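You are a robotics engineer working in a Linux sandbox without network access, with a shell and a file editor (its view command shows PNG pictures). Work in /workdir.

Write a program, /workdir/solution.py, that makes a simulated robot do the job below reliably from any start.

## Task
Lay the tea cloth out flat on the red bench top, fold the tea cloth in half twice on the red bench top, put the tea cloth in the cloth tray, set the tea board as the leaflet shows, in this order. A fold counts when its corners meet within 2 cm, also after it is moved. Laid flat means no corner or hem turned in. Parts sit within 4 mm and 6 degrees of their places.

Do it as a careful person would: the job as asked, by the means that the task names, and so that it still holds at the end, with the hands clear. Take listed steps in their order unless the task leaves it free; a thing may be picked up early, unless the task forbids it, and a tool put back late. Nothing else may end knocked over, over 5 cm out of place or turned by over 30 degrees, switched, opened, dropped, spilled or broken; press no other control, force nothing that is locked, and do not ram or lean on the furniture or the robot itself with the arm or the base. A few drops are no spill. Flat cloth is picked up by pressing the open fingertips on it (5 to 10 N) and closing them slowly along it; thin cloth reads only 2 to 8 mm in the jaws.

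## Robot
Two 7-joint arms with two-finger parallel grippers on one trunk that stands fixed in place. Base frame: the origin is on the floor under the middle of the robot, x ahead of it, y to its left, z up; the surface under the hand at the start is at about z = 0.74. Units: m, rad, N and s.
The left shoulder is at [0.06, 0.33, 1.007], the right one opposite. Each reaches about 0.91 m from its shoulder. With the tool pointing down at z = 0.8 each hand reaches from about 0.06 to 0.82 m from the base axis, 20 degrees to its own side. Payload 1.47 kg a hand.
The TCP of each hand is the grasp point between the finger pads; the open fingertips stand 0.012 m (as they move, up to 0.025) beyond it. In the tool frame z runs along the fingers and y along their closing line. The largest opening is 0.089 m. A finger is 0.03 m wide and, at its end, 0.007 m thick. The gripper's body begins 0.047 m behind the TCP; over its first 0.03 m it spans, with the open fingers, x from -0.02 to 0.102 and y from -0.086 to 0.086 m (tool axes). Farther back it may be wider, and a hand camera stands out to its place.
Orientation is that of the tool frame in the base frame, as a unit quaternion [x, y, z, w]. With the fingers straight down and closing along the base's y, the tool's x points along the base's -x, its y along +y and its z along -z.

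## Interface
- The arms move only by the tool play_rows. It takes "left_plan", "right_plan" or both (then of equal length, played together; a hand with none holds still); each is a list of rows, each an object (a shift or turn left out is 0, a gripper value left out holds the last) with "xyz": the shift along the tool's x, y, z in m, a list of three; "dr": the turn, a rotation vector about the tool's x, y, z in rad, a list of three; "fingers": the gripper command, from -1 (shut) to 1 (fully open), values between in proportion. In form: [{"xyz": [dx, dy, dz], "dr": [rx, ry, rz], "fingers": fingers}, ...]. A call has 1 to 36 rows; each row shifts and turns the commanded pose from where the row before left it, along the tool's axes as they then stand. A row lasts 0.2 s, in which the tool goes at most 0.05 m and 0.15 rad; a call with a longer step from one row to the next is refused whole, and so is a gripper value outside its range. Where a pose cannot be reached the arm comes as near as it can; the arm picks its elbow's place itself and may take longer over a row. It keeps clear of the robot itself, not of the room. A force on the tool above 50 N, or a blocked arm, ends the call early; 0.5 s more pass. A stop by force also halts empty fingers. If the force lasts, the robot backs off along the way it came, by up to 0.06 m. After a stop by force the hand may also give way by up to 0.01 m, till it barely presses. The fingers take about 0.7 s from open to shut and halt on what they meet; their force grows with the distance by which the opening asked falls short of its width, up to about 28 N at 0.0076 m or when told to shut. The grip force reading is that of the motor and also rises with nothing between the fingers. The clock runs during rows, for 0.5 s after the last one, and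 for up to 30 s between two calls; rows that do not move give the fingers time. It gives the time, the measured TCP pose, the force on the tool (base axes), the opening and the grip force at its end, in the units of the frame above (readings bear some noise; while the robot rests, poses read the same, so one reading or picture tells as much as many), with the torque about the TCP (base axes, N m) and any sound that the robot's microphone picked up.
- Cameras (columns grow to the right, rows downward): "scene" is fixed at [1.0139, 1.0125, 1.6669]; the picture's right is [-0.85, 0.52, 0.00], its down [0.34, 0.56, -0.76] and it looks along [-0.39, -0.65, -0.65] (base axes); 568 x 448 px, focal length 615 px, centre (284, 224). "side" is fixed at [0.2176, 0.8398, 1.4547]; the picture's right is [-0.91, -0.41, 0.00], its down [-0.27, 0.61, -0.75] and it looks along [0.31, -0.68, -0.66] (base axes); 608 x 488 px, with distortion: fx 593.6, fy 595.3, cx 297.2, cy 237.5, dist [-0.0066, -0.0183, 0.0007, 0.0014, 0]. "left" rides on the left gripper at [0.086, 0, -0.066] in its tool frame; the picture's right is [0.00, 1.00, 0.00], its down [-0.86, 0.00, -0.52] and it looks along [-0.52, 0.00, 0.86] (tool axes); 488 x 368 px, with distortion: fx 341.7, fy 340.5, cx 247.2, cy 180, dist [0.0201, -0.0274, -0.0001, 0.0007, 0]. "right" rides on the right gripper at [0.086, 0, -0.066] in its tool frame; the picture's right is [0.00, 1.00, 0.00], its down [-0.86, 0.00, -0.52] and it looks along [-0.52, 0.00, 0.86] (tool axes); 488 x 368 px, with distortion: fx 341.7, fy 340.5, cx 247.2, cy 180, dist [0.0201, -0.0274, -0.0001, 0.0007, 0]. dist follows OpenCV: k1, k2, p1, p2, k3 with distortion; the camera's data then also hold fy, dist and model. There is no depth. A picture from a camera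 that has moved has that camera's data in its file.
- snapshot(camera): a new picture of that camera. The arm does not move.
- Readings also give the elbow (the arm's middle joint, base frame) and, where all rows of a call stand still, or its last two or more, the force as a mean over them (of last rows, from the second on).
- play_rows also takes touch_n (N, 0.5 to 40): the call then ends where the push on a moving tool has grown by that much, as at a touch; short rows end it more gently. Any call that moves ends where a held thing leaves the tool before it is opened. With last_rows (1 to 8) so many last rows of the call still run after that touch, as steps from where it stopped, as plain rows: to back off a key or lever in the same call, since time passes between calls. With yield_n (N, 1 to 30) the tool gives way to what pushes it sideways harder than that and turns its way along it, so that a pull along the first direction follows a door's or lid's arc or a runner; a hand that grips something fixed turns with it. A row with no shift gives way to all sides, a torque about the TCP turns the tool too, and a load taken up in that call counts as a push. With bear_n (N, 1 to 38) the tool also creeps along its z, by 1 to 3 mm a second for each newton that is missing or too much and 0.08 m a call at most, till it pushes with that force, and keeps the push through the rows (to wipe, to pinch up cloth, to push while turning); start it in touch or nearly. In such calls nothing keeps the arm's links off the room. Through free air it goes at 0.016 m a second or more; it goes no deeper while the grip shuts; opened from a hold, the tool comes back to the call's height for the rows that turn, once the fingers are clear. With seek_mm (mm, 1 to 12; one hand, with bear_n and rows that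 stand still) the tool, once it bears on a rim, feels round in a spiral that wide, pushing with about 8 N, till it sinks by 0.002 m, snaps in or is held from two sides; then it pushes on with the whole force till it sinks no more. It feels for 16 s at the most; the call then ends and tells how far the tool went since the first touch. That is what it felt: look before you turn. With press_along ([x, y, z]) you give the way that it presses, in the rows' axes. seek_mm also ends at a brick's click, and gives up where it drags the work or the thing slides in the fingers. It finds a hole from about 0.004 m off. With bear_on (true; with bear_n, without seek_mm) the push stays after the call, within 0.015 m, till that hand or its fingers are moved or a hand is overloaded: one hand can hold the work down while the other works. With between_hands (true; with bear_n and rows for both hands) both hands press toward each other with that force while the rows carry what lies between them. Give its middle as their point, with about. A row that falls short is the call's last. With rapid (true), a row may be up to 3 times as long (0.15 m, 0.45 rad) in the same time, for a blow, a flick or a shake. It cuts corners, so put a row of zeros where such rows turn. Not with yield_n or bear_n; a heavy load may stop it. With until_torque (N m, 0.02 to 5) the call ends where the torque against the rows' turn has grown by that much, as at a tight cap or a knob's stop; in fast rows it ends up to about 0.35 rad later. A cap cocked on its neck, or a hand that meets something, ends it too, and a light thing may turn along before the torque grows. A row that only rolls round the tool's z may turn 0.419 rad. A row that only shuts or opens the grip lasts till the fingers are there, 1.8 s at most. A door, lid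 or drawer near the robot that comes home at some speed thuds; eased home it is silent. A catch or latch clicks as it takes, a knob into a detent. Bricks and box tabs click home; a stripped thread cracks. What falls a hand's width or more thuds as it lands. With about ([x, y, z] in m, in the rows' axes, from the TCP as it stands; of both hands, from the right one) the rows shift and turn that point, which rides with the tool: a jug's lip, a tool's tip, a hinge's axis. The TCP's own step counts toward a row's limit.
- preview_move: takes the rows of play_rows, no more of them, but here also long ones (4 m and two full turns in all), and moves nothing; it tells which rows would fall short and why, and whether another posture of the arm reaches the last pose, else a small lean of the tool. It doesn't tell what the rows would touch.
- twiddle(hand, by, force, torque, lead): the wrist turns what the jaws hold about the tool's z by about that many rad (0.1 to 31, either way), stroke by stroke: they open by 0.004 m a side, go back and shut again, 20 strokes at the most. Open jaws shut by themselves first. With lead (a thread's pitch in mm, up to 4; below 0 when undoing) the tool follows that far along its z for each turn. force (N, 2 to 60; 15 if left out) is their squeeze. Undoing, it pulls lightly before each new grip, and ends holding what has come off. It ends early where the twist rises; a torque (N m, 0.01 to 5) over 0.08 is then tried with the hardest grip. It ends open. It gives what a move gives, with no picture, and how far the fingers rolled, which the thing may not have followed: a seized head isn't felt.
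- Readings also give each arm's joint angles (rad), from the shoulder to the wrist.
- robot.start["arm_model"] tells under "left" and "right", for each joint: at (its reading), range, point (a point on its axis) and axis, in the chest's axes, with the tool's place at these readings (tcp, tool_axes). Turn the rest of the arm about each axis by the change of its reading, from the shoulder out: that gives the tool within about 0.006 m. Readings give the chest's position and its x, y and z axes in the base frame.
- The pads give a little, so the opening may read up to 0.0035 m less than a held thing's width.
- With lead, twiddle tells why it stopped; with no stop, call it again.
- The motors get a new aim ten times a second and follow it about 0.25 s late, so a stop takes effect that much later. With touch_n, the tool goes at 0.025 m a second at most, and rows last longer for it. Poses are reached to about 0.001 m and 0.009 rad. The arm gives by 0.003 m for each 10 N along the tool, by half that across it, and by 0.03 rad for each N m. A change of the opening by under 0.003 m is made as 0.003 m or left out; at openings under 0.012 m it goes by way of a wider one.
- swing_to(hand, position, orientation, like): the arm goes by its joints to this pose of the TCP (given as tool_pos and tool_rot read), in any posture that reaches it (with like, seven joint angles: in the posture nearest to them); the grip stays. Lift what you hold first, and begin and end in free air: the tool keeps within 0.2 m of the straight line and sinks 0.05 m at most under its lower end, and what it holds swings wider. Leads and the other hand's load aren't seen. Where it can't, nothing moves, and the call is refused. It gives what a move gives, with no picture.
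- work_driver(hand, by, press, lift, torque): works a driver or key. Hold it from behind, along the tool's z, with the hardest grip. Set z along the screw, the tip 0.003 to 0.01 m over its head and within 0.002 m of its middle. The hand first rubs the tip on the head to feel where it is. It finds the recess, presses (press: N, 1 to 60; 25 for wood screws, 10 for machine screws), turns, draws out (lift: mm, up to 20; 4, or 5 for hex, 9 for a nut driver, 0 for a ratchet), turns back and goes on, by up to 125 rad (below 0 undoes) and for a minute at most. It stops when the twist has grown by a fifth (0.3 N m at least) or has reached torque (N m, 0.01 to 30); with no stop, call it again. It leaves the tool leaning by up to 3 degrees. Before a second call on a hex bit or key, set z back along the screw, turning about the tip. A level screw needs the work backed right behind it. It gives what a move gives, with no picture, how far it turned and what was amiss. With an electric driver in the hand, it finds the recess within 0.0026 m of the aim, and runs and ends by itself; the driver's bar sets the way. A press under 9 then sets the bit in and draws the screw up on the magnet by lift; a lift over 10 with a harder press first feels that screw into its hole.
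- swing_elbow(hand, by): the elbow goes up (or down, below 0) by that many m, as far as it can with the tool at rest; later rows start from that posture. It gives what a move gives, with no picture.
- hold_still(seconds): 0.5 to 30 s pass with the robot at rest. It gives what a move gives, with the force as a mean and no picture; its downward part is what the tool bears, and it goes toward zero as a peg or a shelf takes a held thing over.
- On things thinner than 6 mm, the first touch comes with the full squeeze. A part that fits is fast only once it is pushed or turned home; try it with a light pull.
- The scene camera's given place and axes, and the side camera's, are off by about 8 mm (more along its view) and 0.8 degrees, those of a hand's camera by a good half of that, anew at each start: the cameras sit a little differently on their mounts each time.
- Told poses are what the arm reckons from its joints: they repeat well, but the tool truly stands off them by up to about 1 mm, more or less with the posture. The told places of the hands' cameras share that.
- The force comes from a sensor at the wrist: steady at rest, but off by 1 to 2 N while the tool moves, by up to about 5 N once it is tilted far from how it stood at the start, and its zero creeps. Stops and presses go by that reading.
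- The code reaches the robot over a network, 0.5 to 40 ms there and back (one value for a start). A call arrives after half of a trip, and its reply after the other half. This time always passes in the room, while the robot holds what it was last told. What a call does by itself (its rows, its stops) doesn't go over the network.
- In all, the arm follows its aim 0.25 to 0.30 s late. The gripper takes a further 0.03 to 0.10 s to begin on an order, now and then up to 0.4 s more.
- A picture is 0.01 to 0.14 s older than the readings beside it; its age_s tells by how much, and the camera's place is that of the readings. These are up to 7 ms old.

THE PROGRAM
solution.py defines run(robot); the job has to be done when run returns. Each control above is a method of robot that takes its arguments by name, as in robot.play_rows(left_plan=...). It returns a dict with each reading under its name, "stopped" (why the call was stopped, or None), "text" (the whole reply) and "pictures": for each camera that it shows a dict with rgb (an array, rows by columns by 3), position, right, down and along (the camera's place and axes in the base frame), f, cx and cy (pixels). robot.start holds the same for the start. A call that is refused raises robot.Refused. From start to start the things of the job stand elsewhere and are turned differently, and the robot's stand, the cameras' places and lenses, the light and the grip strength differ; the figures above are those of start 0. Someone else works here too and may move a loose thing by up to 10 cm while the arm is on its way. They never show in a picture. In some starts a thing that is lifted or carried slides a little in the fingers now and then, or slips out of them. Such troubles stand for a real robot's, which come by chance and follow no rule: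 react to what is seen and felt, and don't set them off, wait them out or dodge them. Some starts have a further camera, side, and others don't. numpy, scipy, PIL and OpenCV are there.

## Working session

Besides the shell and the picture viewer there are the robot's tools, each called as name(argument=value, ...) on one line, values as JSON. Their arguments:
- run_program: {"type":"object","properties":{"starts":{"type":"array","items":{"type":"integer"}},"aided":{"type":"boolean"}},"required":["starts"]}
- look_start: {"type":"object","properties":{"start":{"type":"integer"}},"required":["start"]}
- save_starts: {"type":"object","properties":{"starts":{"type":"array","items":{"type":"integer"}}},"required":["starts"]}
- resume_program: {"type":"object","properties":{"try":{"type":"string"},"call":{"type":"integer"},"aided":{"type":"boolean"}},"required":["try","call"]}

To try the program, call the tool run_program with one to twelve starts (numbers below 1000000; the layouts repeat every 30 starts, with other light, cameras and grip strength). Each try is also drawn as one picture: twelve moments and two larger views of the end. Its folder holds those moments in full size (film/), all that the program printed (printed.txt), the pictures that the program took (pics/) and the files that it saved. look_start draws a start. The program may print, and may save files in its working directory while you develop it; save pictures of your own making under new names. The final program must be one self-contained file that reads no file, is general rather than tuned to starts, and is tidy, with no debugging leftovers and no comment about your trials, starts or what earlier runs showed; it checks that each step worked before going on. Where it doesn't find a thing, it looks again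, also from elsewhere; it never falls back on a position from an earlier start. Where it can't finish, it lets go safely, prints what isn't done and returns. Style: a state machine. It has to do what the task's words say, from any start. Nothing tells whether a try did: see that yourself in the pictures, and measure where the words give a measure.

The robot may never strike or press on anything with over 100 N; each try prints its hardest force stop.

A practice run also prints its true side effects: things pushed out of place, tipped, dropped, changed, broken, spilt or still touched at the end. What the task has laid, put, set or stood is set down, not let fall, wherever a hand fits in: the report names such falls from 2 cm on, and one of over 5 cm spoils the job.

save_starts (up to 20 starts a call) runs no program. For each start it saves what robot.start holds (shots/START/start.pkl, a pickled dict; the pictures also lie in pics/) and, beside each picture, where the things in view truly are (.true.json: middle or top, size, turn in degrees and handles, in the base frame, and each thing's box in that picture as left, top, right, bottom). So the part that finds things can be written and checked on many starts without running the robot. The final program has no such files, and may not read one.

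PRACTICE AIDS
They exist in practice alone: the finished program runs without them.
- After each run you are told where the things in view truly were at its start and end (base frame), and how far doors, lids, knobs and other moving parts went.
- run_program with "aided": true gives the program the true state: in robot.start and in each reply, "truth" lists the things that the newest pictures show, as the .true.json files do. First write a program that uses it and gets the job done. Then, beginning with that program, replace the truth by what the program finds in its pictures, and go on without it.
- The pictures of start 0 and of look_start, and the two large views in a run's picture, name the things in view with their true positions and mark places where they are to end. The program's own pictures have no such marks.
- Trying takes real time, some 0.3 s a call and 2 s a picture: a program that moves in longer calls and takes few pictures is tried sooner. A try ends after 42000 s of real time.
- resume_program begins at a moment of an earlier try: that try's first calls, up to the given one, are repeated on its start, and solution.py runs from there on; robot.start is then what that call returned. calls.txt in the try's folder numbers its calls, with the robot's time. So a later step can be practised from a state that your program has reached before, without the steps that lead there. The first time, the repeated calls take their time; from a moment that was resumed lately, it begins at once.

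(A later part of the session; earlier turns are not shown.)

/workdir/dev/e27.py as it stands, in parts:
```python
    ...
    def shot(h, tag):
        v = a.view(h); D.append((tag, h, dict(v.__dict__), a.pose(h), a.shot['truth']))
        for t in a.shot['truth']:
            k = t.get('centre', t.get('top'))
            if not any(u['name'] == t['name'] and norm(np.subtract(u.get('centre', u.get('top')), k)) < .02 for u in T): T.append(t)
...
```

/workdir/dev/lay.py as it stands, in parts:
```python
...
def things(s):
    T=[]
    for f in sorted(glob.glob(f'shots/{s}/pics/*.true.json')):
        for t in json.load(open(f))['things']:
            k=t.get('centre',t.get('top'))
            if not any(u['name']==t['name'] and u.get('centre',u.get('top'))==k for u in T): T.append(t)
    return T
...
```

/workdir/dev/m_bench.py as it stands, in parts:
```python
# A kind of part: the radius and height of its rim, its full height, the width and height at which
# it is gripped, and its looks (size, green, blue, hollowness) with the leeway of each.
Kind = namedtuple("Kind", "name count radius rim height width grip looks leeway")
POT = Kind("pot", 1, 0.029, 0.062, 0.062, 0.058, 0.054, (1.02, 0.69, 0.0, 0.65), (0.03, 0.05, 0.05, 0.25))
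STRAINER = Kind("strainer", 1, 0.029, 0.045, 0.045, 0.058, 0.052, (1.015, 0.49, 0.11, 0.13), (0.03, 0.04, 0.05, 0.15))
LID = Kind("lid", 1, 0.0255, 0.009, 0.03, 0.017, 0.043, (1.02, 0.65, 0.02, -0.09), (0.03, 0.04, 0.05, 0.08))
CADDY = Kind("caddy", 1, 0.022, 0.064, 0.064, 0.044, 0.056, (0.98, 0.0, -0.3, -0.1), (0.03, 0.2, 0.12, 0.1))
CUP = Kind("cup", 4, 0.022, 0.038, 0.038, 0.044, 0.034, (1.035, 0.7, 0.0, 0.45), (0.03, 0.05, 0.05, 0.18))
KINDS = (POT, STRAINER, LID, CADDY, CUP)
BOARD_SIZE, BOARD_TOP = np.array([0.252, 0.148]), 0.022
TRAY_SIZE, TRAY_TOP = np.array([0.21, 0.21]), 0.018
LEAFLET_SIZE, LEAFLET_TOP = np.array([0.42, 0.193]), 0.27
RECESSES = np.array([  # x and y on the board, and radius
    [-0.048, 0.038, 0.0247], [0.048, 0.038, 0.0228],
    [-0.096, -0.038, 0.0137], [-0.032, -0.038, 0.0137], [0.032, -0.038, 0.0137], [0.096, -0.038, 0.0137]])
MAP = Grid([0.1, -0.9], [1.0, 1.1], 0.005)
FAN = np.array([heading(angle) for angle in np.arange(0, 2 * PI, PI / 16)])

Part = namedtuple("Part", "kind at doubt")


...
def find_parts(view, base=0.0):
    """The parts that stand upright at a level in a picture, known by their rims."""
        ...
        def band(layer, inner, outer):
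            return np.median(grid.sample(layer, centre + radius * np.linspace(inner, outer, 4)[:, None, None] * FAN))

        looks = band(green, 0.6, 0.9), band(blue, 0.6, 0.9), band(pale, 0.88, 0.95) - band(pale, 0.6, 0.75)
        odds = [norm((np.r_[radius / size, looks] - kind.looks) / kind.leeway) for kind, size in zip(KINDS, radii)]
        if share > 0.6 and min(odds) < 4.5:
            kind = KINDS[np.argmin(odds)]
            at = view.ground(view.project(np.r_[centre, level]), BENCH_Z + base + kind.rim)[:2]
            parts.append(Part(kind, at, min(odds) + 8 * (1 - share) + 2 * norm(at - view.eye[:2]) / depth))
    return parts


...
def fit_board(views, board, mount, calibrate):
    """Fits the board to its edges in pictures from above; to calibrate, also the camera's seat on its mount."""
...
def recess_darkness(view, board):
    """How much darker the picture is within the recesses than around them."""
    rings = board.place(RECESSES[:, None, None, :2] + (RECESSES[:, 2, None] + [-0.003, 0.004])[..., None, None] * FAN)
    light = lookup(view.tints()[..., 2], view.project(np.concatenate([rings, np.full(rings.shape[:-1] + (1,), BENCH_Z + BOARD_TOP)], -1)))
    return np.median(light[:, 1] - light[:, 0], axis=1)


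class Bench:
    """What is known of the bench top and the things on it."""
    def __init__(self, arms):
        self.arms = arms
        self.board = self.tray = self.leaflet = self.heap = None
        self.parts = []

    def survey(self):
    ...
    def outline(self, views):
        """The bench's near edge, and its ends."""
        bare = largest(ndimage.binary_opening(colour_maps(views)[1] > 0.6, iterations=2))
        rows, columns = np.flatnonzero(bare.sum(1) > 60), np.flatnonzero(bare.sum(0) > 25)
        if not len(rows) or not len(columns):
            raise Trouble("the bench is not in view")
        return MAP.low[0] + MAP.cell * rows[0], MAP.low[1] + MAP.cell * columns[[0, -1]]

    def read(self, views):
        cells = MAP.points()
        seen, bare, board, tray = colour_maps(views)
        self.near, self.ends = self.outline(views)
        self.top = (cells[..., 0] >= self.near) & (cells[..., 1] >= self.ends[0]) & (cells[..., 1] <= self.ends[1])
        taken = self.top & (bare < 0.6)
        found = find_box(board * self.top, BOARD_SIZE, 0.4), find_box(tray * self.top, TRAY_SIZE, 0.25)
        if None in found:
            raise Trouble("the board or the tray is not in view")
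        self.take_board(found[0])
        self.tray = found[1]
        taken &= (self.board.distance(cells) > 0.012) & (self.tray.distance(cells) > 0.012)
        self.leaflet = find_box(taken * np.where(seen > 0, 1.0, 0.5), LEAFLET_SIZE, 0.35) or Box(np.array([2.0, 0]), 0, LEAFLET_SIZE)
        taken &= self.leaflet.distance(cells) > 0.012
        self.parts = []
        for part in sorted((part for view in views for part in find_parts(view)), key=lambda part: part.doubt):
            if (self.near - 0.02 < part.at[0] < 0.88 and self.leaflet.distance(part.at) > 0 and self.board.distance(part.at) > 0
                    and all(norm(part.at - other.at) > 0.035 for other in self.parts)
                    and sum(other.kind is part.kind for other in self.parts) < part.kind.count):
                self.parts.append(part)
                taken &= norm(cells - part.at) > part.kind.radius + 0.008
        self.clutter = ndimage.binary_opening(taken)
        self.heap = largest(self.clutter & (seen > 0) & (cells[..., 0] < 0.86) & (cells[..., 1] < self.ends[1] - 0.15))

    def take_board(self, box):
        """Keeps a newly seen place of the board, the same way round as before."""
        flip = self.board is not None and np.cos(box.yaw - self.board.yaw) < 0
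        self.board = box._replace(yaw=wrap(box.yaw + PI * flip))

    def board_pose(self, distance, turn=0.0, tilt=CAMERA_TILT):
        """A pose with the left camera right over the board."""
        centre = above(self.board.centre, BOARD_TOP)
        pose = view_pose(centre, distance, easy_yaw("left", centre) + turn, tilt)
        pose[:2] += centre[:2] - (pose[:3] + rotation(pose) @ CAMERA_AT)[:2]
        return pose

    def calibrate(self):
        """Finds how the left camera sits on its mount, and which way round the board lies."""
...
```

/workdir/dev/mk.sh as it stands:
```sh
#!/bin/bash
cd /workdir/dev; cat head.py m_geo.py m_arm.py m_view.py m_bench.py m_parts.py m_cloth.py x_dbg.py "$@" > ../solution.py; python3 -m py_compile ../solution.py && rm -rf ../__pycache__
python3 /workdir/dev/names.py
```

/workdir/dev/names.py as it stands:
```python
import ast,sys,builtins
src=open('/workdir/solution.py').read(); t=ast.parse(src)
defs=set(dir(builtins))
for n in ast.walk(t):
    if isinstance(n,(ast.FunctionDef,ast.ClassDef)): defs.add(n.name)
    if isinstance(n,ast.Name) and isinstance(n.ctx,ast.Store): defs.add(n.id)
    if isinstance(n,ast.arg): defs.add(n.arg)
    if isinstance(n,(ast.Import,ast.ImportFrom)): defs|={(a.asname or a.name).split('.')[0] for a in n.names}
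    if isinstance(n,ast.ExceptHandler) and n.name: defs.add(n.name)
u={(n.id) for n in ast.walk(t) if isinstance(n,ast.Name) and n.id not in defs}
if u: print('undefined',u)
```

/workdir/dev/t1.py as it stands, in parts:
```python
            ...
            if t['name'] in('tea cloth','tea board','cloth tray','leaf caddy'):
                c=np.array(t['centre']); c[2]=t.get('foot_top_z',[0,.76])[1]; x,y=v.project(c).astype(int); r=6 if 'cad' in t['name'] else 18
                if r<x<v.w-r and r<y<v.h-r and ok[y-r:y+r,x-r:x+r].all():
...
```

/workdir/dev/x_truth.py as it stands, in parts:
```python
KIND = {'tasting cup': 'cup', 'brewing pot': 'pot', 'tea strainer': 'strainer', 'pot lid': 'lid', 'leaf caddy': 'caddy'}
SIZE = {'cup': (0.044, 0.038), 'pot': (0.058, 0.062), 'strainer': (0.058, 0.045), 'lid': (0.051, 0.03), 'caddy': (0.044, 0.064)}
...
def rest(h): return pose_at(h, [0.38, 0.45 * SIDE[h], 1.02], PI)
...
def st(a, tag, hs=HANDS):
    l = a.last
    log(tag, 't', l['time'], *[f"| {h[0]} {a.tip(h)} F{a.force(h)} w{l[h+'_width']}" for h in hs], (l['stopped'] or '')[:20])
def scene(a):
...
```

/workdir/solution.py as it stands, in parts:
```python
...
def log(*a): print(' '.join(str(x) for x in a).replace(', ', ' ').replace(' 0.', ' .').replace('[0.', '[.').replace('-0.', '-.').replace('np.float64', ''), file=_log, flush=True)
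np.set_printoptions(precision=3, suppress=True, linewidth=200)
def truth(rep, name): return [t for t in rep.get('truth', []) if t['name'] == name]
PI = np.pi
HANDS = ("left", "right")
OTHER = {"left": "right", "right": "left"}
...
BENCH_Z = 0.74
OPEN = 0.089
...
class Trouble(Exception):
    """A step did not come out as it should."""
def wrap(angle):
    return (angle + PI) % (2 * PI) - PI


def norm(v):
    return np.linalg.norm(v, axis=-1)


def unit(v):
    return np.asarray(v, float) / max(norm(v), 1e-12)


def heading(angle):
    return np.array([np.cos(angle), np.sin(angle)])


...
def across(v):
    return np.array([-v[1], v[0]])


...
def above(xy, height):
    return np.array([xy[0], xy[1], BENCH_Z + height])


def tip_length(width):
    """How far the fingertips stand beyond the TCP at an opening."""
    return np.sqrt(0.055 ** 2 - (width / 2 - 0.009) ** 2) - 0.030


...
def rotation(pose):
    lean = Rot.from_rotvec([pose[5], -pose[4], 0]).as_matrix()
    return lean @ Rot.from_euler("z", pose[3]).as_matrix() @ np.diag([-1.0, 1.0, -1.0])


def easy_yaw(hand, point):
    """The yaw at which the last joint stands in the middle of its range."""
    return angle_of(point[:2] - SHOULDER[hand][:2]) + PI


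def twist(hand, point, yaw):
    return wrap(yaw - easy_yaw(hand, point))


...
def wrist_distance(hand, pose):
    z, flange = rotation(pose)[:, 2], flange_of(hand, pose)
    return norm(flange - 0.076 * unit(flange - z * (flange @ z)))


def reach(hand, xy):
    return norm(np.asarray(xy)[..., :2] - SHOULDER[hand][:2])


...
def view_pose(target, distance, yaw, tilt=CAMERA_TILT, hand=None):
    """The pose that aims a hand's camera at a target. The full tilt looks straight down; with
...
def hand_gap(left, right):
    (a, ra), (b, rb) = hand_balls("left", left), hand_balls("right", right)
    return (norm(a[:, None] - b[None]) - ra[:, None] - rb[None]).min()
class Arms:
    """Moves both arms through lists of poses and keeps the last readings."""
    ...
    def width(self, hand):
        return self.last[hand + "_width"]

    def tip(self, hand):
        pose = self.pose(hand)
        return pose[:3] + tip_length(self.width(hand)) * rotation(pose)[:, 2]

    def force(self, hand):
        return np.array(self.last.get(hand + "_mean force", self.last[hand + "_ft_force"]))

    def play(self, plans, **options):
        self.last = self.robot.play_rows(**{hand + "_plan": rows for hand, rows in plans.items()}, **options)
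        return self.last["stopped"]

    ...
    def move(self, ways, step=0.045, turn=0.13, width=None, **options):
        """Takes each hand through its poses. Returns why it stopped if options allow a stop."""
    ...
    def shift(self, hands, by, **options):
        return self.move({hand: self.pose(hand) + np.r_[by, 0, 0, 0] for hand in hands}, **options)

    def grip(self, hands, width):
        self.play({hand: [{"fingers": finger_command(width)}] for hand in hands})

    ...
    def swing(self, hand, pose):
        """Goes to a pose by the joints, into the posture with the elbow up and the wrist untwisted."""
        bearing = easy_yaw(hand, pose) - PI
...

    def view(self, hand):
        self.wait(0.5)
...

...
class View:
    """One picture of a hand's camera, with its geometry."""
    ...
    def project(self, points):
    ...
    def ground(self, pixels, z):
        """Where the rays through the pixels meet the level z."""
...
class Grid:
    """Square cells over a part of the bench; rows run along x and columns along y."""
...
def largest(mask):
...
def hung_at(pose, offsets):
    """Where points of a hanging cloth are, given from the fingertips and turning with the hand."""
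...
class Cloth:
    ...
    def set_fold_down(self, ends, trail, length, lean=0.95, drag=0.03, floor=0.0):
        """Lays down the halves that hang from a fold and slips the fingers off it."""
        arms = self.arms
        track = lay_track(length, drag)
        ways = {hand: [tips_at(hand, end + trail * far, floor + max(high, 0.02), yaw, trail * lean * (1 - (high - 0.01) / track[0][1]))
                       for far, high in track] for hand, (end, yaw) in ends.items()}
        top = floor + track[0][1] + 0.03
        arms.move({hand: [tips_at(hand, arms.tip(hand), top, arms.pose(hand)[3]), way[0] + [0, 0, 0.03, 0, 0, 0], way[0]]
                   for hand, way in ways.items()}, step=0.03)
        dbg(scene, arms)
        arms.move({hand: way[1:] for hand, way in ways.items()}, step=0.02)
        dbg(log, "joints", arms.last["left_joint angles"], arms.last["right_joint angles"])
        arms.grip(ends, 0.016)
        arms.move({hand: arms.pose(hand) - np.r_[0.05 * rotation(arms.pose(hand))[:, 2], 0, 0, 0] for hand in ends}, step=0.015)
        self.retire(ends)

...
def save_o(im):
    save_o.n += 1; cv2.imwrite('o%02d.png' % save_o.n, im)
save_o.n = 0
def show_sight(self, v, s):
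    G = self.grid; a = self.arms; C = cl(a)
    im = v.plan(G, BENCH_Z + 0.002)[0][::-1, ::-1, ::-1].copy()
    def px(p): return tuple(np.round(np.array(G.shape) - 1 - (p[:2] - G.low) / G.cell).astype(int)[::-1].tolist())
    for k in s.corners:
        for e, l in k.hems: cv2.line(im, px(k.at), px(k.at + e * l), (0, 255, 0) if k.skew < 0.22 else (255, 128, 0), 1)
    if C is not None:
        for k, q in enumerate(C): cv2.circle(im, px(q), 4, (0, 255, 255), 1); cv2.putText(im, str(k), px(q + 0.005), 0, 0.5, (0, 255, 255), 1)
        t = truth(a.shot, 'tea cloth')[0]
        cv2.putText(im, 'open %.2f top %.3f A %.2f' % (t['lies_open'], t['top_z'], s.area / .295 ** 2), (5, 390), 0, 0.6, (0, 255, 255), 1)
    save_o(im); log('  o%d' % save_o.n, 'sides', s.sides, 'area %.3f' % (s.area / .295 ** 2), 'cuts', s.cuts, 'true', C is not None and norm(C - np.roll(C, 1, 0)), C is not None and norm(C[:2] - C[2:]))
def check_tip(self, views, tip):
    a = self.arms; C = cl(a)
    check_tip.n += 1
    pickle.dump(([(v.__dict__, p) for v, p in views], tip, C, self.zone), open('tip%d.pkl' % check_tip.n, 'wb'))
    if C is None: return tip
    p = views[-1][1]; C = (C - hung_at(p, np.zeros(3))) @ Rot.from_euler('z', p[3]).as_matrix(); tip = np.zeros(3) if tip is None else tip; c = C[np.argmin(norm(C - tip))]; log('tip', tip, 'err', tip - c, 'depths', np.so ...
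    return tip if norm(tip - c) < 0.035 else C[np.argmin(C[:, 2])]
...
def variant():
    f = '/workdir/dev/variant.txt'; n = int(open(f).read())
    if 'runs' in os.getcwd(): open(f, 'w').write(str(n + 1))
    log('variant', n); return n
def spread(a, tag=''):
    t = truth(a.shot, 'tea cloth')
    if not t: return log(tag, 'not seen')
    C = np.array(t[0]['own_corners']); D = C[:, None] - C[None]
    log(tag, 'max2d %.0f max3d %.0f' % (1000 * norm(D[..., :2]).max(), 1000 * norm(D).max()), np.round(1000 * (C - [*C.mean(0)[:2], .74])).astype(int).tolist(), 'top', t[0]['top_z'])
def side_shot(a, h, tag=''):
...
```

View /workdir/view/a.png

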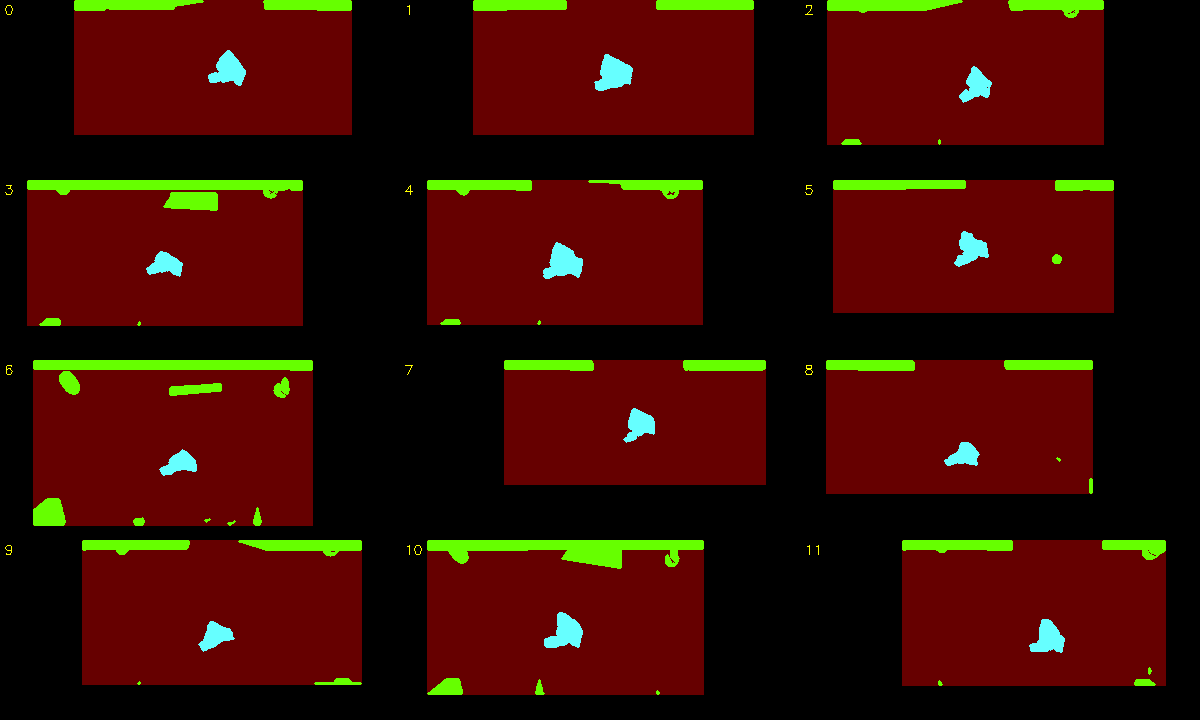

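```bash
cd /workdir; python3 - <<'E'
s=open('dev/m_bench.py').read()
s=s.replace('''# A kind of part: the radius and height of its rim, its full height, the width and height at which
# it is gripped, and its looks (size, green, blue, hollowness) with the leeway of each.''','''# A kind of part: the radius and height of its rim, its full height, the width at which it is gripped
# and the fingertips' height there, and its looks (size, green, blue, hollowness) with their leeway.''')
s=s.replace('0.062, 0.058, 0.054,','0.062, 0.058, 0.035,').replace('0.045, 0.058, 0.052,','0.045, 0.058, 0.036,').replace('0.017, 0.043,','0.017, 0.019,').replace('0.044, 0.056,','0.044, 0.036,').replace('0.044, 0.034,','0.044, 0.018,')
s=s.replace('''Part = namedtuple("Part", "kind at doubt")
''','''
class Part:
    """A part, its place, the level on which it stands, and how doubtful its sighting was."""

    def __init__(self, kind, at, base=0.0, doubt=0.0):
        self.kind, self.at, self.base, self.doubt = kind, at, base, doubt
''')
s=s.replace("Part(kind, at, min(odds)","Part(kind, at, base, min(odds)")
s=s.replace('''        self.board = self.tray = self.leaflet = self.heap = None
        self.parts = []
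''','''        self.board = self.tray = self.leaflet = None
        self.loose, self.seated = [], []
''').replace('self.parts','self.loose')
s=s.replace('''        self.clutter = ndimage.binary_opening(taken)
        self.heap = largest(self.clutter & (seen > 0) & (cells[..., 0] < 0.86) & (cells[..., 1] < self.ends[1] - 0.15))
''','''        self.unknown = taken & (seen == 0)
        self.clutter = ndimage.binary_opening(taken & (seen > 0), iterations=2)
''')
s=s.replace('''    def take_board(self''','''    def surroundings(self, points, skip=()):
        """The level distance from points to each thing on the bench, and the things' heights."""
        parts = [part for part in self.loose + self.seated if part not in skip]
        discs = [[*part.at, part.kind.radius, part.base + part.kind.rim + 0.008 * (part.kind is LID)] for part in parts]
        discs += [[*part.at, LID.width / 2, part.base + LID.height] for part in parts if part.kind is LID]
        discs += [[*cell, 0.014, 0.06 if cell[0] < 0.85 else 0.15] for cell in MAP.points()[::4, ::4][self.clutter[::4, ::4]]]
        discs = np.array(discs + [[2, 0, 0, 0]])
        points = np.asarray(points)[..., :2]
        boxes = [(self.board, BOARD_TOP), (self.tray, TRAY_TOP)] + [
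            (self.leaflet._replace(size=LEAFLET_SIZE * [1, 1 - low]), LEAFLET_TOP * (low + 0.25)) for low in (0, 0.25, 0.5, 0.75)]
        distances = np.concatenate([norm(points[..., None, :] - discs[:, :2]) - discs[:, 2],
                                    np.stack([box.distance(points) for box, _ in boxes], -1)], -1)
        return distances, np.r_[discs[:, 3], [height for _, height in boxes]]

    def inset(self, points):
        """How far points are within the edges of the bench top."""
        return np.minimum(points[..., 0] - self.near, np.minimum(points[..., 1] - self.ends[0], self.ends[1] - points[..., 1]))

    def take_board(self''')
s+='''
    def refit_board(self):
        self.arms.move({"left": self.board_pose(0.34)}, width=OPEN)
        self.board = fit_board([self.arms.view("left")], self.board, self.arms.mounts["left"], False)[0]
'''
open('dev/m_bench.py','w').write(s)
E
cat > dev/m_parts.py <<'E'
RECESS_DEPTH = 0.008
Seat = namedtuple("Seat", "kind recess base rim")
SEATS = (Seat(POT, 0, BOARD_TOP - RECESS_DEPTH, BOARD_TOP),
         Seat(STRAINER, 0, 0.042, 0.076),
         Seat(LID, 0, 0.081, 0.087),
         Seat(CADDY, 1, BOARD_TOP - RECESS_DEPTH, BOARD_TOP),
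         *(Seat(CUP, recess, BOARD_TOP - RECESS_DEPTH, BOARD_TOP) for recess in (2, 3, 4, 5)))
LEANS = (0, 0.15, -0.15, 0.3, -0.3, 0.45, -0.45, 0.6)


def hand_shape(width):
    """Balls that cover the hand at an opening: x, y, z in the tool frame and radius."""
    finger = [(x, y, z, radius) for x in (-0.01, 0, 0.01)
              for y, z, radius in ((0.0035, tip_length(width) - 0.004, 0.005), (0.005, 0.003, 0.006), (0.009, -0.018, 0.009))]
    finger += [(0, 0.018, -0.042, 0.017), (0, 0.02, -0.065, 0.022)]
    return np.array([(x, side * (width / 2 + y), z, radius) for x, y, z, radius in finger for side in (-1, 1)]
                    + [(0, 0, -0.085, 0.038), (0.05, 0, -0.073, 0.025), (0.085, 0, -0.073, 0.026), (0, 0, -0.13, 0.06), (0, 0, -0.2, 0.06)])


def grip_pose(kind, at, base, yaw, lean):
    """The pose that holds an upright part. The hand leans about its closing line, away from the camera's side."""
    height = base + kind.grip + tip_length(kind.width) * np.cos(lean) + 0.013 * abs(np.sin(lean)) * (kind.height - kind.grip < 0.015)
    pose = np.r_[above(at, height), yaw, -lean * heading(yaw)]
    pose[:2] -= np.clip(height - base - kind.height + 0.004, 0, None) * np.tan(lean) * -heading(yaw)
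    return pose


def in_reach(hand, pose):
    return 0.18 < wrist_distance(hand, pose) < 0.636 and abs(twist(hand, pose, pose[3])) < 2.45


class Parts:
    """Moves the parts of the tea set."""

    def __init__(self, arms, bench):
        self.arms, self.bench = arms, bench

    def placed(self, poses, shape):
        return np.array([pose[:3] + shape[:, :3] @ rotation(pose).T for pose in poses])

    def gaps(self, poses, width, skip):
        """The room that the hand has at each pose."""
        shape = hand_shape(width)
        centres = self.placed(poses, shape)
        distances, heights = self.bench.surroundings(centres, skip)
        return (np.hypot(np.maximum(distances, 0), np.maximum(centres[..., 2:] - BENCH_Z - heights, 0)).min(-1) - shape[:, 3]).min(-1)

    def best_pose(self, hand, poses, width, skip):
        """The cost and the pose of the best of those poses that are in reach and have room."""
        def clear_of_other(pose):
            both = {hand: pose, OTHER[hand]: self.arms.rest[OTHER[hand]]}
            return hand_gap(both["left"], both["right"]) > 0.04

        poses = [pose for pose in poses if in_reach(hand, pose) and clear_of_other(pose)]
        if not poses:
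            return np.inf, None
        gaps = self.gaps(poses, width, skip)
        strain = np.array([abs(twist(hand, pose, pose[3])) for pose in poses])
        costs = np.where(gaps > 0.001, 100 * np.maximum(0.018 - gaps, 0) + 0.05 * strain + np.maximum(strain - 2, 0), np.inf)
        return costs.min(), poses[np.argmin(costs)]

    def holding(self, hand, part, at, base, lean, play):
        """The best pose to hold a part at a place, with the jaws wider than it by some play."""
        poses = [grip_pose(part.kind, at, base, easy_yaw(hand, at) + turn, lean) for turn in np.linspace(-2.4, 2.4, 25)]
        return self.best_pose(hand, poses, part.kind.width + play, [part])

    def plan(self, hand, part, at, base, play):
        """The cost, lean and both end poses of a carry."""
        best = (np.inf, 0, None, None)
        for lean in LEANS:
            if 2 * abs(lean) < best[0]:
                (first, start), (second, end) = (self.holding(hand, part, *place, lean, room)
                                                 for place, room in (((part.at, part.base), 0.02), ((at, base), play)))
                best = min(best, (first + second + 2 * abs(lean), lean, start, end), key=lambda option: option[0])
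        return best

    def route(self, hand, end, shape, margin, floor, skip=(), lean=None):
        """The lowest short way to a pose that clears all things. With a lean, it keeps a part upright."""
        start = self.arms.pose(hand)
        ends = np.array([start, end])
        ends[:, 3] = [twist(hand, pose, pose[3]) for pose in ends]
        middle, length = ends[:, :2].mean(0), norm(ends[1, :2] - ends[0, :2])
        side = across(unit(ends[1, :2] - ends[0, :2]))
        share = np.linspace(0, 1, 4 + int(length / 0.015))[:, None]
        best = (np.inf, None)
        for bow in sorted(np.arange(-0.3, 0.31, 0.03), key=abs):
            for skew in (1, 0.5, 2):
                poses = ends[0] + share * (ends[1] - ends[0])
                poses[:, :2] += bow * side * np.sin(PI * share ** skew)
                cost = norm(np.diff(poses[:, :2], axis=0)).sum()
                if cost >= best[0] or abs(bow) > length:
                    continue
                poses[:, 3] += [easy_yaw(hand, pose) for pose in poses]
                if lean is not None:
                    poses[:, 4:] = [-lean * heading(yaw) for yaw in poses[:, 3]]
                    poses[:, 2] = floor
                centres = self.placed(poses, shape)
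                distances, heights = self.bench.surroundings(centres, skip)
                lifts = np.where(distances < shape[:, 3:] + margin, BENCH_Z + heights + 0.01 + shape[:, 3:] - centres[..., 2:], 0)
                lifts = ndimage.maximum_filter1d(lifts.max((1, 2)).clip(0), 3)
                poses[:, 2] += lifts
                cost += 10 * lifts.max() + 10 * lifts.mean() + 2 * np.mean(self.bench.inset(poses) < 0.03) * (lean is not None)
                if cost < best[0] and all(in_reach(hand, pose) for pose in poses[1:-1:2]):
                    best = (cost, poses)
        if best[1] is None:
            raise Trouble("the %s hand has no free way" % hand)
        return best[1]

    def travel(self, hand, pose, width):
        """Takes an empty hand to a pose, with the other one out of the way."""
        arms, other = self.arms, OTHER[hand]
        if norm(arms.pose(other)[:3] - arms.rest[other][:3]) > 0.02:
            arms.move({other: self.route(other, arms.rest[other], hand_shape(OPEN), 0.02, 0)[1::2]})
        arms.move({hand: [*self.route(hand, pose, hand_shape(OPEN), 0.02, 0)[2:-1:2], pose]}, width=width)

    def inspect(self, hand, at, base=0.0, yaw=None):
        """Looks at a place from near by. Returns the parts that show."""
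        yaw = easy_yaw(hand, at) if yaw is None else yaw
        options = [(abs(turn) + 10 * (distance - 0.2), view_pose(above(at, base + 0.04), distance, yaw + turn, 0.35, hand))
                   for distance in (0.2, 0.26, 0.34) for turn in np.arange(-2.4, 2.5, 0.6)]
        for _, pose in sorted(options, key=lambda option: option[0]):
            if in_reach(hand, pose) and self.gaps([pose], OPEN, ())[0] > 0.03:
                self.travel(hand, pose, OPEN)
                return find_parts(self.arms.view(hand), base)
        raise Trouble("the %s hand cannot look at a part" % hand)

    def take(self, hand, part, at, base, play):
        """Takes a part for a carry. Returns the lean and the pose at the carry's end."""
        arms, kind = self.arms, part.kind
        start = self.plan(hand, part, at, base, play)[2]
        for _ in range(3):
            seen = [other for other in self.inspect(hand, part.at, part.base, None if start is None else start[3])
                    if other.kind is kind and norm(other.at - part.at) < 0.03]
            if not seen:
                raise Trouble("the %s is not where it was" % kind.name)
            moved, part.at = norm(seen[0].at - part.at), seen[0].at
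            if moved < 0.015:
                break
        _, lean, start, end = self.plan(hand, part, at, base, play)
        if start is None:
            raise Trouble("the %s cannot be taken" % kind.name)
        dbg(part_error, arms, part, "seen lean %.2f twists %.1f %.1f" % (lean, twist(hand, start, start[3]), twist(hand, end, end[3])))
        over = start + [0, 0, kind.height - kind.grip + 0.015, 0, 0, 0]
        self.travel(hand, over + [0, 0, 0.04, 0, 0, 0], kind.width + 0.02)
        if arms.move({hand: [over, start]}, step=0.005, touch_n=6):
            arms.shift([hand], [0, 0, 0.07], rapid=False)
            raise Trouble("the hand met something over the " + kind.name)
        arms.grip([hand], 0)
        if abs(arms.width(hand) - kind.width + 0.001) > 0.005:
            dbg(log, "width", arms.width(hand))
            self.let_go(hand, kind.width + 0.02)
            raise Trouble("the grip on the %s is not right" % kind.name)
        return lean, end

    def let_go(self, hand, width):
        self.arms.grip([hand], width)
        self.arms.shift([hand], [0, 0, 0.05], step=0.025, rapid=False)

    def carry(self, hand, part, lean, end, rim):
        """Carries a part low over the bench till it hangs over the rim of its place."""
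        arms, kind = self.arms, part.kind
        start = arms.pose(hand)
        shape = hand_shape(kind.width)
        bottom = above(part.at, part.base + 0.004) - start[:3] + np.c_[(kind.radius - 0.004) * FAN[::4], np.zeros(8)]
        shape = np.vstack([shape, np.c_[bottom @ rotation(start), np.full(8, 0.004)]])
        floor = start[2] - part.base + 0.01
        poses = self.route(hand, end, shape, 0.01, floor, [part], lean)
        hover = np.r_[end[:2], floor + rim - 0.002, end[3:]]
        poses[-1, 2] = max(poses[-1, 2], hover[2])
        dbg(log, "   carry", len(poses), "top %.3f" % (poses[:, 2].max() - floor), "w", arms.width(hand))
        try:
            arms.move({hand: [*poses, hover]}, step=0.02)
        except Trouble:
            dbg(part_error, arms, part, "SLIP", True)
            self.let_go(hand, kind.width + 0.02)
            raise

    def relay(self, hand, part, at):
        """Stands a part at another place of the bench."""
        lean, end = self.take(hand, part, at, 0.0, 0.02)
        self.carry(hand, part, lean, end, 0.0)
        self.arms.move({hand: end - [0, 0, 0.002, 0, 0, 0]}, step=0.003, touch_n=4)
        self.let_go(hand, part.kind.width + 0.02)
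        part.at, part.base = at, 0.0

    def seat(self, part, seat):
        """Sets a part into its place on the board."""
        arms, bench = self.arms, self.bench
        self.travel("left", bench.board_pose(0.34), OPEN)
        bench.refit_board()
        at = bench.board.place(RECESSES[seat.recess, :2])
        lean, end = self.take("left", part, at, seat.base, 0.008)
        self.carry("left", part, lean, end, seat.rim)
        dbg(held_error, arms, part, at)
        arms.move({"left": end - [0, 0, 0.008, 0, 0, 0]}, step=0.003, touch_n=4)
        dbg(log, "   SEAT", part.kind.name, "dz %.4f" % (arms.pose("left")[2] - end[2]), arms.force("left"))
        self.let_go("left", part.kind.width + 0.008)
        part.at, part.base = at, seat.base
        bench.loose.remove(part)
        bench.seated.append(part)

    def free_place(self, hand, part, cost):
        """The place with the least cost at which a hand can stand a part, or None."""
        bench = self.bench
        places = MAP.points()[::4, ::4].reshape(-1, 2)
        places = places[(reach(hand, places) > 0.27) & (reach(hand, places) < 0.7) & (bench.inset(places) > 0.05)]
        distances, heights = bench.surroundings(places, [part])
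        room = (distances - np.where(heights > 0.066, 0.05, 0)).min(-1)
        costs = np.where(room > 0.05, cost(places) + 5 * np.maximum(0.07 - room, 0), np.inf)
        for index in np.argsort(costs)[:120:8]:
            if np.isfinite(costs[index]) and np.isfinite(self.plan(hand, part, places[index], 0.0, 0.02)[0]):
                return costs[index], places[index]
        return np.inf, None

    def bring_near(self, part, seat):
        """Hands a part on along the bench till the left hand can take it to the board."""
        at = self.bench.board.place(RECESSES[seat.recess, :2])
        for _ in range(3):
            cost, lean, _, _ = self.plan("left", part, at, seat.base, 0.008)
            if np.isfinite(cost):
                return
            for hand in HANDS:
                place = self.free_place(hand, part, lambda places: norm(places - part.at) + 5 * np.maximum(
                    abs(reach("left", places) - 0.48) - 0.1, 0) + 5 * np.maximum(self.arms.rest["right"][1] + 0.33 - places[:, 1], 0))[1]
                if place is not None:
                    dbg(log, "relay", part.kind.name, hand, part.at, place)
                    self.relay(hand, part, place)
                    break
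        raise Trouble("the %s is out of reach" % part.kind.name)
E
cat > dev/x_dbg.py <<'E'
NAME = {'tasting cup': 'cup', 'brewing pot': 'pot', 'tea strainer': 'strainer', 'pot lid': 'lid', 'leaf caddy': 'caddy'}
def dbg(f, *args): return f(*args)
def save_o(im):
    save_o.n += 1; cv2.imwrite('o%02d.png' % save_o.n, im)
save_o.n = 0
def cl(a):
    t = truth(a.shot, 'tea cloth')
    if t: log('   cloth', np.array(t[0]['own_corners']).tolist(), 'open', t[0]['lies_open'], 'top', t[0]['top_z'])
    return np.array(t[0]['own_corners']) if t else None
def st(a, tag, hs=HANDS):
    l = a.last
    log(tag, 't', l['time'], *[f"| {h[0]} {a.tip(h)} F{a.force(h)} w{l[h+'_width']}" for h in hs], (l['stopped'] or '')[:20])
def scene(a):
    a.shot = a.robot.snapshot(camera='scene'); return cl(a)
def true_part(a, kind, at):
    T = [t for t in a.shot.get('truth', []) if NAME.get(t['name']) == kind.name]
    return min(T, key=lambda t: norm(np.array(t['centre'][:2]) - at)) if T else None
def part_error(a, part, tag, fresh=False):
    if fresh: a.view('left')
    t = true_part(a, part.kind, part.at)
    log(' ', part.kind.name, part.at, tag, t and (np.round(1000 * (part.at - t['centre'][:2]), 1), t['tilt']), 't', a.last['time'])
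def held_error(a, part, at):
    v = a.view('left'); t = true_part(a, part.kind, at); save_o(v.rgb[..., ::-1])
    pickle.dump((v.__dict__, part.kind.name, at, a.pose('left'), a.shot.get('truth')), open('held%02d.pkl' % save_o.n, 'wb'))
    log('   held', t and (np.round(1000 * (t['centre'][:2] - at), 1), t['tilt'], t['foot_top_z']), 'q', np.round(a.last['left_joint angles'], 1))
def show_sight(self, v, s):
    G = self.grid; a = self.arms; C = cl(a)
    im = v.plan(G, BENCH_Z + 0.002)[0][::-1, ::-1, ::-1].copy()
    def px(p): return tuple(np.round(np.array(G.shape) - 1 - (p[:2] - G.low) / G.cell).astype(int)[::-1].tolist())
    for k in s.corners:
        for e, l in k.hems: cv2.line(im, px(k.at), px(k.at + e * l), (0, 255, 0) if k.skew < 0.22 else (255, 128, 0), 1)
    if C is not None:
        for k, q in enumerate(C): cv2.circle(im, px(q), 4, (0, 255, 255), 1); cv2.putText(im, str(k), px(q + 0.005), 0, 0.5, (0, 255, 255), 1)
        t = truth(a.shot, 'tea cloth')[0]
        cv2.putText(im, 'open %.2f top %.3f A %.2f' % (t['lies_open'], t['top_z'], s.area / .295 ** 2), (5, 390), 0, 0.6, (0, 255, 255), 1)
    save_o(im); log('  o%d' % save_o.n, 'sides', s.sides, 'area %.3f' % (s.area / .295 ** 2), 'cuts', s.cuts, 'true', C is not None and norm(C - np.roll(C, 1, 0)), C is not None and norm(C[:2] - C[2:]))
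def check_tip(self, views, tip):
    a = self.arms; C = cl(a)
    check_tip.n += 1
    pickle.dump(([(v.__dict__, p) for v, p in views], tip, C, self.zone), open('tip%d.pkl' % check_tip.n, 'wb'))
    if C is None or tip is None: return tip
    p = views[-1][1]; C = (C - hung_at(p, np.zeros(3))) @ Rot.from_euler('z', p[3]).as_matrix(); c = C[np.argmin(norm(C - tip))]; log('tip', tip, 'err', tip - c, 'depths', np.sort(-C[:, 2]))
    return tip
check_tip.n = 0
def run(robot):
    try: go(robot)
    except Exception:
        import traceback; log(traceback.format_exc()[-600:])
def variant():
    f = '/workdir/dev/variant.txt'; n = int(open(f).read())
    if 'runs' in os.getcwd(): open(f, 'w').write(str(n + 1))
    log('variant', n); return n
def spread(a, tag=''):
    t = truth(a.shot, 'tea cloth')
    if not t: return log(tag, 'not seen')
    C = np.array(t[0]['own_corners']); D = C[:, None] - C[None]
    log(tag, 'max2d %.0f max3d %.0f' % (1000 * norm(D[..., :2]).max(), 1000 * norm(D).max()), np.round(1000 * (C - [*C.mean(0)[:2], .74])).astype(int).tolist(), 'top', t[0]['top_z'])
def side_shot(a, h, tag=''):
    v = a.view(h); spread(a, tag); save_o(cv2.resize(v.rgb[:300, 60:428, ::-1], (400, 326)))
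def top_shot(a, h, p, tag='', d=0.3):
    a.move({h: view_pose(above(p, 0), d, PI, hand=h)}, width=OPEN); v = a.view(h); spread(a, tag)
    G = Grid(np.asarray(p) - 0.13, np.asarray(p) + 0.13, 0.0008); im = v.plan(G, BENCH_Z + 0.005)[0][::-1, ::-1, ::-1].copy()
    for t in truth(a.shot, 'tea cloth'):
        for k, q in enumerate(np.array(t['own_corners'])):
            q = v.ground(v.project(q), BENCH_Z + 0.005); px = tuple(np.round(np.array(G.shape) - 1 - (q[:2] - G.low) / G.cell).astype(int)[::-1].tolist())
            cv2.circle(im, px, 2, (0, 255, 255), -1); cv2.putText(im, str(k), (px[0] + 3, px[1] - 3), 0, 0.4, (0, 255, 255), 1)
    save_o(im); return v
E
cat > dev/e29.py <<'E'
def go(robot):
    a = Arms(robot); b = Bench(a); P = Parts(a, b)
    for h in HANDS: a.swing(h, a.rest[h])
    b.survey(); b.calibrate(); log('mount', a.mounts['left'] * 1000, len(b.loose), 't', a.last['time'])
    for seat in SEATS:
        parts = sorted([p for p in b.loose if p.kind is seat.kind], key=lambda p: -p.at[1])
        if not parts: log('none', seat.kind.name); continue
        try: P.bring_near(parts[0], seat); P.seat(parts[0], seat)
        except Trouble as e: log('TROUBLE', e, a.pose('left'), a.pose('right'))
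    P.travel('left', b.board_pose(0.34), OPEN); v = a.view('left'); save_o(v.rgb[..., ::-1]); pickle.dump(v.__dict__, open('end.pkl', 'wb'))
    for p in b.seated:
        t = true_part(a, p.kind, p.at); log('END', p.kind.name, t and (np.round(1000 * (t['centre'][:2] - p.at), 1), t['tilt'], t['foot_top_z']))
    log('t', a.last['time'])
E
dev/mk.sh e29.py
cat > dev/mock2.py <<'E'
"""kinematic mock with real survey data: catches exceptions in the parts code"""
import sys,pickle,os,time; sys.path.insert(0,'/workdir'); sys.path.insert(0,'/workdir/dev')
os.makedirs('/tmp/mock',exist_ok=True)
import numpy as np,cv2
start=pickle.load(open('/workdir/shots/0/start.pkl','rb')); os.chdir('/tmp/mock')
import solution as S
from scipy.spatial.transform import Rotation as Rot
def load(path):
    D,T=pickle.load(open(path,'rb')); out=[]
    for tag,h,d,p,tr in D:
        v=S.View.__new__(S.View); v.__dict__.update(d); v.tag=tag; out.append(v)
    return out,T
class Robot:
    class Refused(Exception): pass
    def __init__(s): s.start=dict(start); s.r=dict(s.start); s.n=0; s.gap=9; s.w=.044
    def rep(s,**k): s.n+=1; return dict(s.r,stopped=None,text='',**k)
    def play_rows(s,left_plan=None,right_plan=None,**o):
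        for i in range(len(left_plan or right_plan)):
            assert i<36
            for h,P in(('left',left_plan),('right',right_plan)):
                if not P: continue
                r=P[i]; R=Rot.from_quat(s.r[h+'_tool_rot']); assert S.norm(r.get('xyz',[0]))<=.0501 and S.norm(r.get('dr',[0]))<=.1501,r
                s.r[h+'_tool_pos']=np.array(s.r[h+'_tool_pos'])+R.apply(r.get('xyz',[0,0,0]))
                s.r[h+'_tool_rot']=(R*Rot.from_rotvec(r.get('dr',[0,0,0]))).as_quat()
                if 'fingers' in r:
                    w=(r['fingers']+1)/2*.089; s.r[h+'_width']=w if w>0 else s.r[h+'_width']-.021
            a=S.Arms(s); a.last=s.r; g=S.hand_gap(a.pose('left'),a.pose('right'))
            if g<0.02 and g<s.gap: print('GAP',round(g,3),a.pose('left'),a.pose('right')); s.gap=g
        s.r['time']+=.2*(i+1)+.5
        return s.rep()
    def swing_to(s,hand,position,orientation,like=None): s.r[hand+'_tool_pos']=position; s.r[hand+'_tool_rot']=orientation; return s.rep()
    def hold_still(s,seconds): return s.rep()
    def snapshot(s,camera): return dict(pictures={camera:start['pictures'][camera]},truth=[])
for n in sys.argv[1:]:
    V,T=load(f'/workdir/runs/071_start{n}/data.pkl'); t0=time.time()
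    read=S.Bench.read; outline=S.Bench.outline; sv=[v for v in V if v.tag=='survey']
    S.Bench.read=lambda b,views: read(b,sv); S.Bench.outline=lambda b,views: outline(b,sv)
    def cal(b):
        B=[v for v in V if v.tag=='board']; Robot.b=b
        if B: b.board=max((b.board,b.board._replace(yaw=S.wrap(b.board.yaw+S.PI))),key=lambda x:S.recess_darkness(B[0],x).sum())
    S.Bench.calibrate=cal; S.Bench.refit_board=lambda b:None
    fp=S.find_parts; S.find_parts=lambda v,base=0: fp(v,base) if hasattr(v,'tag') else [S.Part(p.kind,p.at) for p in Robot.b.loose]
    S.held_error=lambda *a:None
    r=Robot(); S.run(r); print(n,'calls',r.n,'time',r.r['time'],'cpu',time.time()-t0)
    S.Bench.read=read; S.Bench.outline=outline; S.find_parts=fp
E
python3 dev/mock2.py 107
```

```text
mount [. . . . . .] 8 t 13.900000000000002
  pot [ .428 -.264] seen lean .00 twists .0 .0 None t 20.900000000000002
   carry 51 top .022 w .056999999999999995
   SEAT pot dz -.0080 [. . .]
relay strainer right [ .563 -.489] [ .5  -.04]
  strainer [ .563 -.489] seen lean .00 twists .0 .0 None t 47.300000000000004
   carry 34 top .000 w .056999999999999995
  strainer [ .5  -.04] seen lean .00 twists .0 .0 None t 73.8
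   carry 36 top .076 w .056999999999999995
   SEAT strainer dz -.0080 [. . .]
  lid [ .385 -.397] seen lean .45 twists .0 .0 None t 101.80000000000001
   carry 59 top .087 w .016000000000000004
   SEAT lid dz -.0080 [. . .]
  caddy [ .635 -.277] seen lean .60 twists .0 .2 None t 131.20000000000002
   carry 46 top .022 w .043
   SEAT caddy dz -.0080 [. . .]
  cup [.41  .047] seen lean .00 twists .0 .0 None t 156.79999999999998
   carry 32 top .023 w .043
   SEAT cup dz -.0080 [. . .]
  cup [ .417 -.119] seen lean .00 twists .0 .8 None t 180.5
   carry 39 top .023 w .043
   SEAT cup dz -.0080 [. . .]
  cup [ .553 -.162] seen lean .00 twists -1.0 -.8 None t 207.29999999999998
   carry 39 top .022 w .043
   SEAT cup dz -.0080 [. . .]
relay cup right [ .753 -.37 ] [ .46 -.08]
  cup [ .753 -.37 ] seen lean .00 twists .0 .0 None t 232.09999999999997
   carry 31 top .000 w .043
  cup [ .46 -.08] seen lean .00 twists .0 -.6 None t 257.7
   carry 28 top .022 w .043
   SEAT cup dz -.0080 [. . .]
END pot None
END strainer None
END lid None
END caddy None
END cup None
END cup None
END cup None
END cup None
t 276.5
107 calls 130 time 276.5 cpu 11.112866878509521
```

```bash
cd /workdir; python3 - <<'E'
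s=open('dev/m_parts.py').read()
s=s.replace('''            cost, lean, _, _ = self.plan("left", part, at, seat.base, 0.008)
            if np.isfinite(cost):
''','''            if reach("left", part.at) < 0.7 and np.isfinite(self.plan("left", part, at, seat.base, 0.008)[0]):
''')
open('dev/m_parts.py','w').write(s)
E
dev/mk.sh e29.py; python3 dev/mock2.py 120 121 123 125 131 135 138 146 147 149 | grep -v "SEAT\|END\|mount\|^t \|carry" | grep -v "lean .00"
```

```text
relay pot right [ .787 -.319] [ .5  -.04]
  pot [ .787 -.319] seen lean .15 twists .0 .0 None t 17.6
relay strainer left [ .734 -.118] [ .5  -.04]
  strainer [ .734 -.118] seen lean .45 twists .0 .0 None t 67.7
relay lid left [ .412 -.362] [ .42 -.04]
  lid [ .412 -.362] seen lean .30 twists .0 .0 None t 114.9
relay cup left [ .581 -.178] [ .48 -.06]
  cup [ .581 -.178] seen lean .15 twists .0 .0 None t 211.49999999999991
relay cup left [ .493 -.242] [ .4  -.14]
  cup [ .493 -.242] seen lean .15 twists .0 .0 None t 255.49999999999991
relay cup right [ .592 -.494] [ .4  -.14]
120 calls 165 time 345.2 cpu 11.222676038742065
relay cup left [ .516 -.258] [ .42 -.12]
  cup [ .516 -.258] seen lean .15 twists .0 .0 None t 201.29999999999993
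121 calls 113 time 246.6999999999999 cpu 8.133233070373535
relay strainer left [ .6   -.189] [ .42 -.12]
  strainer [ .6   -.189] seen lean .15 twists .0 .4 None t 41.60000000000001
relay caddy left [ .692 -.094] [.52 .08]
  caddy [ .692 -.094] seen lean .30 twists .0 .0 None t 118.4
TROUBLE the left hand has no free way [ .673 -.094  .885 -3.132  .35   .003] [ .4   -.455  1.08   3.142  .    -.   ]
123 calls 105 time 237.09999999999997 cpu 8.652340412139893
  lid [.64  .193] seen lean -.15 twists -.4 .0 None t 71.30000000000001
125 calls 105 time 231.19999999999987 cpu 8.477060794830322
none pot
TROUBLE the cup is out of reach [ .494  .507  .855 -2.554 -.    -.   ] [ .4   -.51   1.08   3.142 -.    -.   ]
TROUBLE the cup is out of reach [ .494  .507  .855 -2.554 -.    -.   ] [ .4   -.51   1.08   3.142 -.    -.   ]
TROUBLE the cup is out of reach [ .494  .507  .855 -2.554 -.    -.   ] [ .4   -.51   1.08   3.142 -.    -.   ]
TROUBLE the cup is out of reach [ .494  .507  .855 -2.554 -.    -.   ] [ .4   -.51   1.08   3.142 -.    -.   ]
131 calls 50 time 91.4 cpu 35.33536458015442
  cup [.183 .15 ] seen lean -.15 twists .0 .4 None t 124.1
  cup [.319 .002] seen lean -.15 twists .0 1.0 None t 176.49999999999994
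  cup [ .446 -.215] seen lean -.15 twists .0 .2 None t 203.49999999999991
135 calls 105 time 226.39999999999992 cpu 9.735474348068237
relay pot right [ .767 -.303] [ .5  -.04]
relay strainer left [ .457 -.296] [ .5  -.04]
  strainer [ .457 -.296] seen lean .15 twists .0 -.6 None t 65.8
relay lid right [ .666 -.28 ] [ .5  -.04]
relay cup left [ .534 -.331] [ .44 -.1 ]
  cup [ .534 -.331] seen lean .60 twists .0 .0 None t 203.49999999999994
relay cup right [ .681 -.386] [ .44 -.1 ]
relay cup right [ .589 -.513] [ .44 -.1 ]
138 calls 163 time 337.39999999999986 cpu 11.39871859550476
relay strainer left [ .655 -.225] [ .4  -.06]
  strainer [ .655 -.225] seen lean .45 twists .2 .0 None t 46.2
relay lid right [ .533 -.387] [ .4  -.06]
relay cup left [ .569 -.18 ] [ .42 -.12]
  cup [ .569 -.18 ] seen lean .15 twists -.2 .0 None t 184.19999999999993
relay cup left [ .576 -.25 ] [ .42 -.12]
  cup [ .576 -.25 ] seen lean .30 twists .0 .0 None t 224.69999999999993
relay cup left [ .353 -.405] [ .34 -.18]
  cup [ .353 -.405] seen lean .45 twists .0 .0 None t 264.99999999999994
146 calls 151 time 304.0999999999999 cpu 9.195659160614014
147 calls 103 time 219.99999999999994 cpu 9.277400016784668
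relay pot left [ .502 -.352] [ .34 -.14]
  pot [ .502 -.352] seen lean .60 twists .0 .0 None t 20.6
relay strainer right [ .645 -.434] [ .34 -.14]
relay lid right [ .499 -.503] [ .34 -.14]
relay caddy left [ .383 -.377] [ .34 -.14]
  caddy [ .383 -.377] seen lean .30 twists .0 .0 None t 165.09999999999997
relay cup right [ .376 -.465] [ .34 -.18]
relay cup right [ .346 -.615] [ .34 -.18]
149 calls 166 time 341.69999999999993 cpu 12.62556266784668
```

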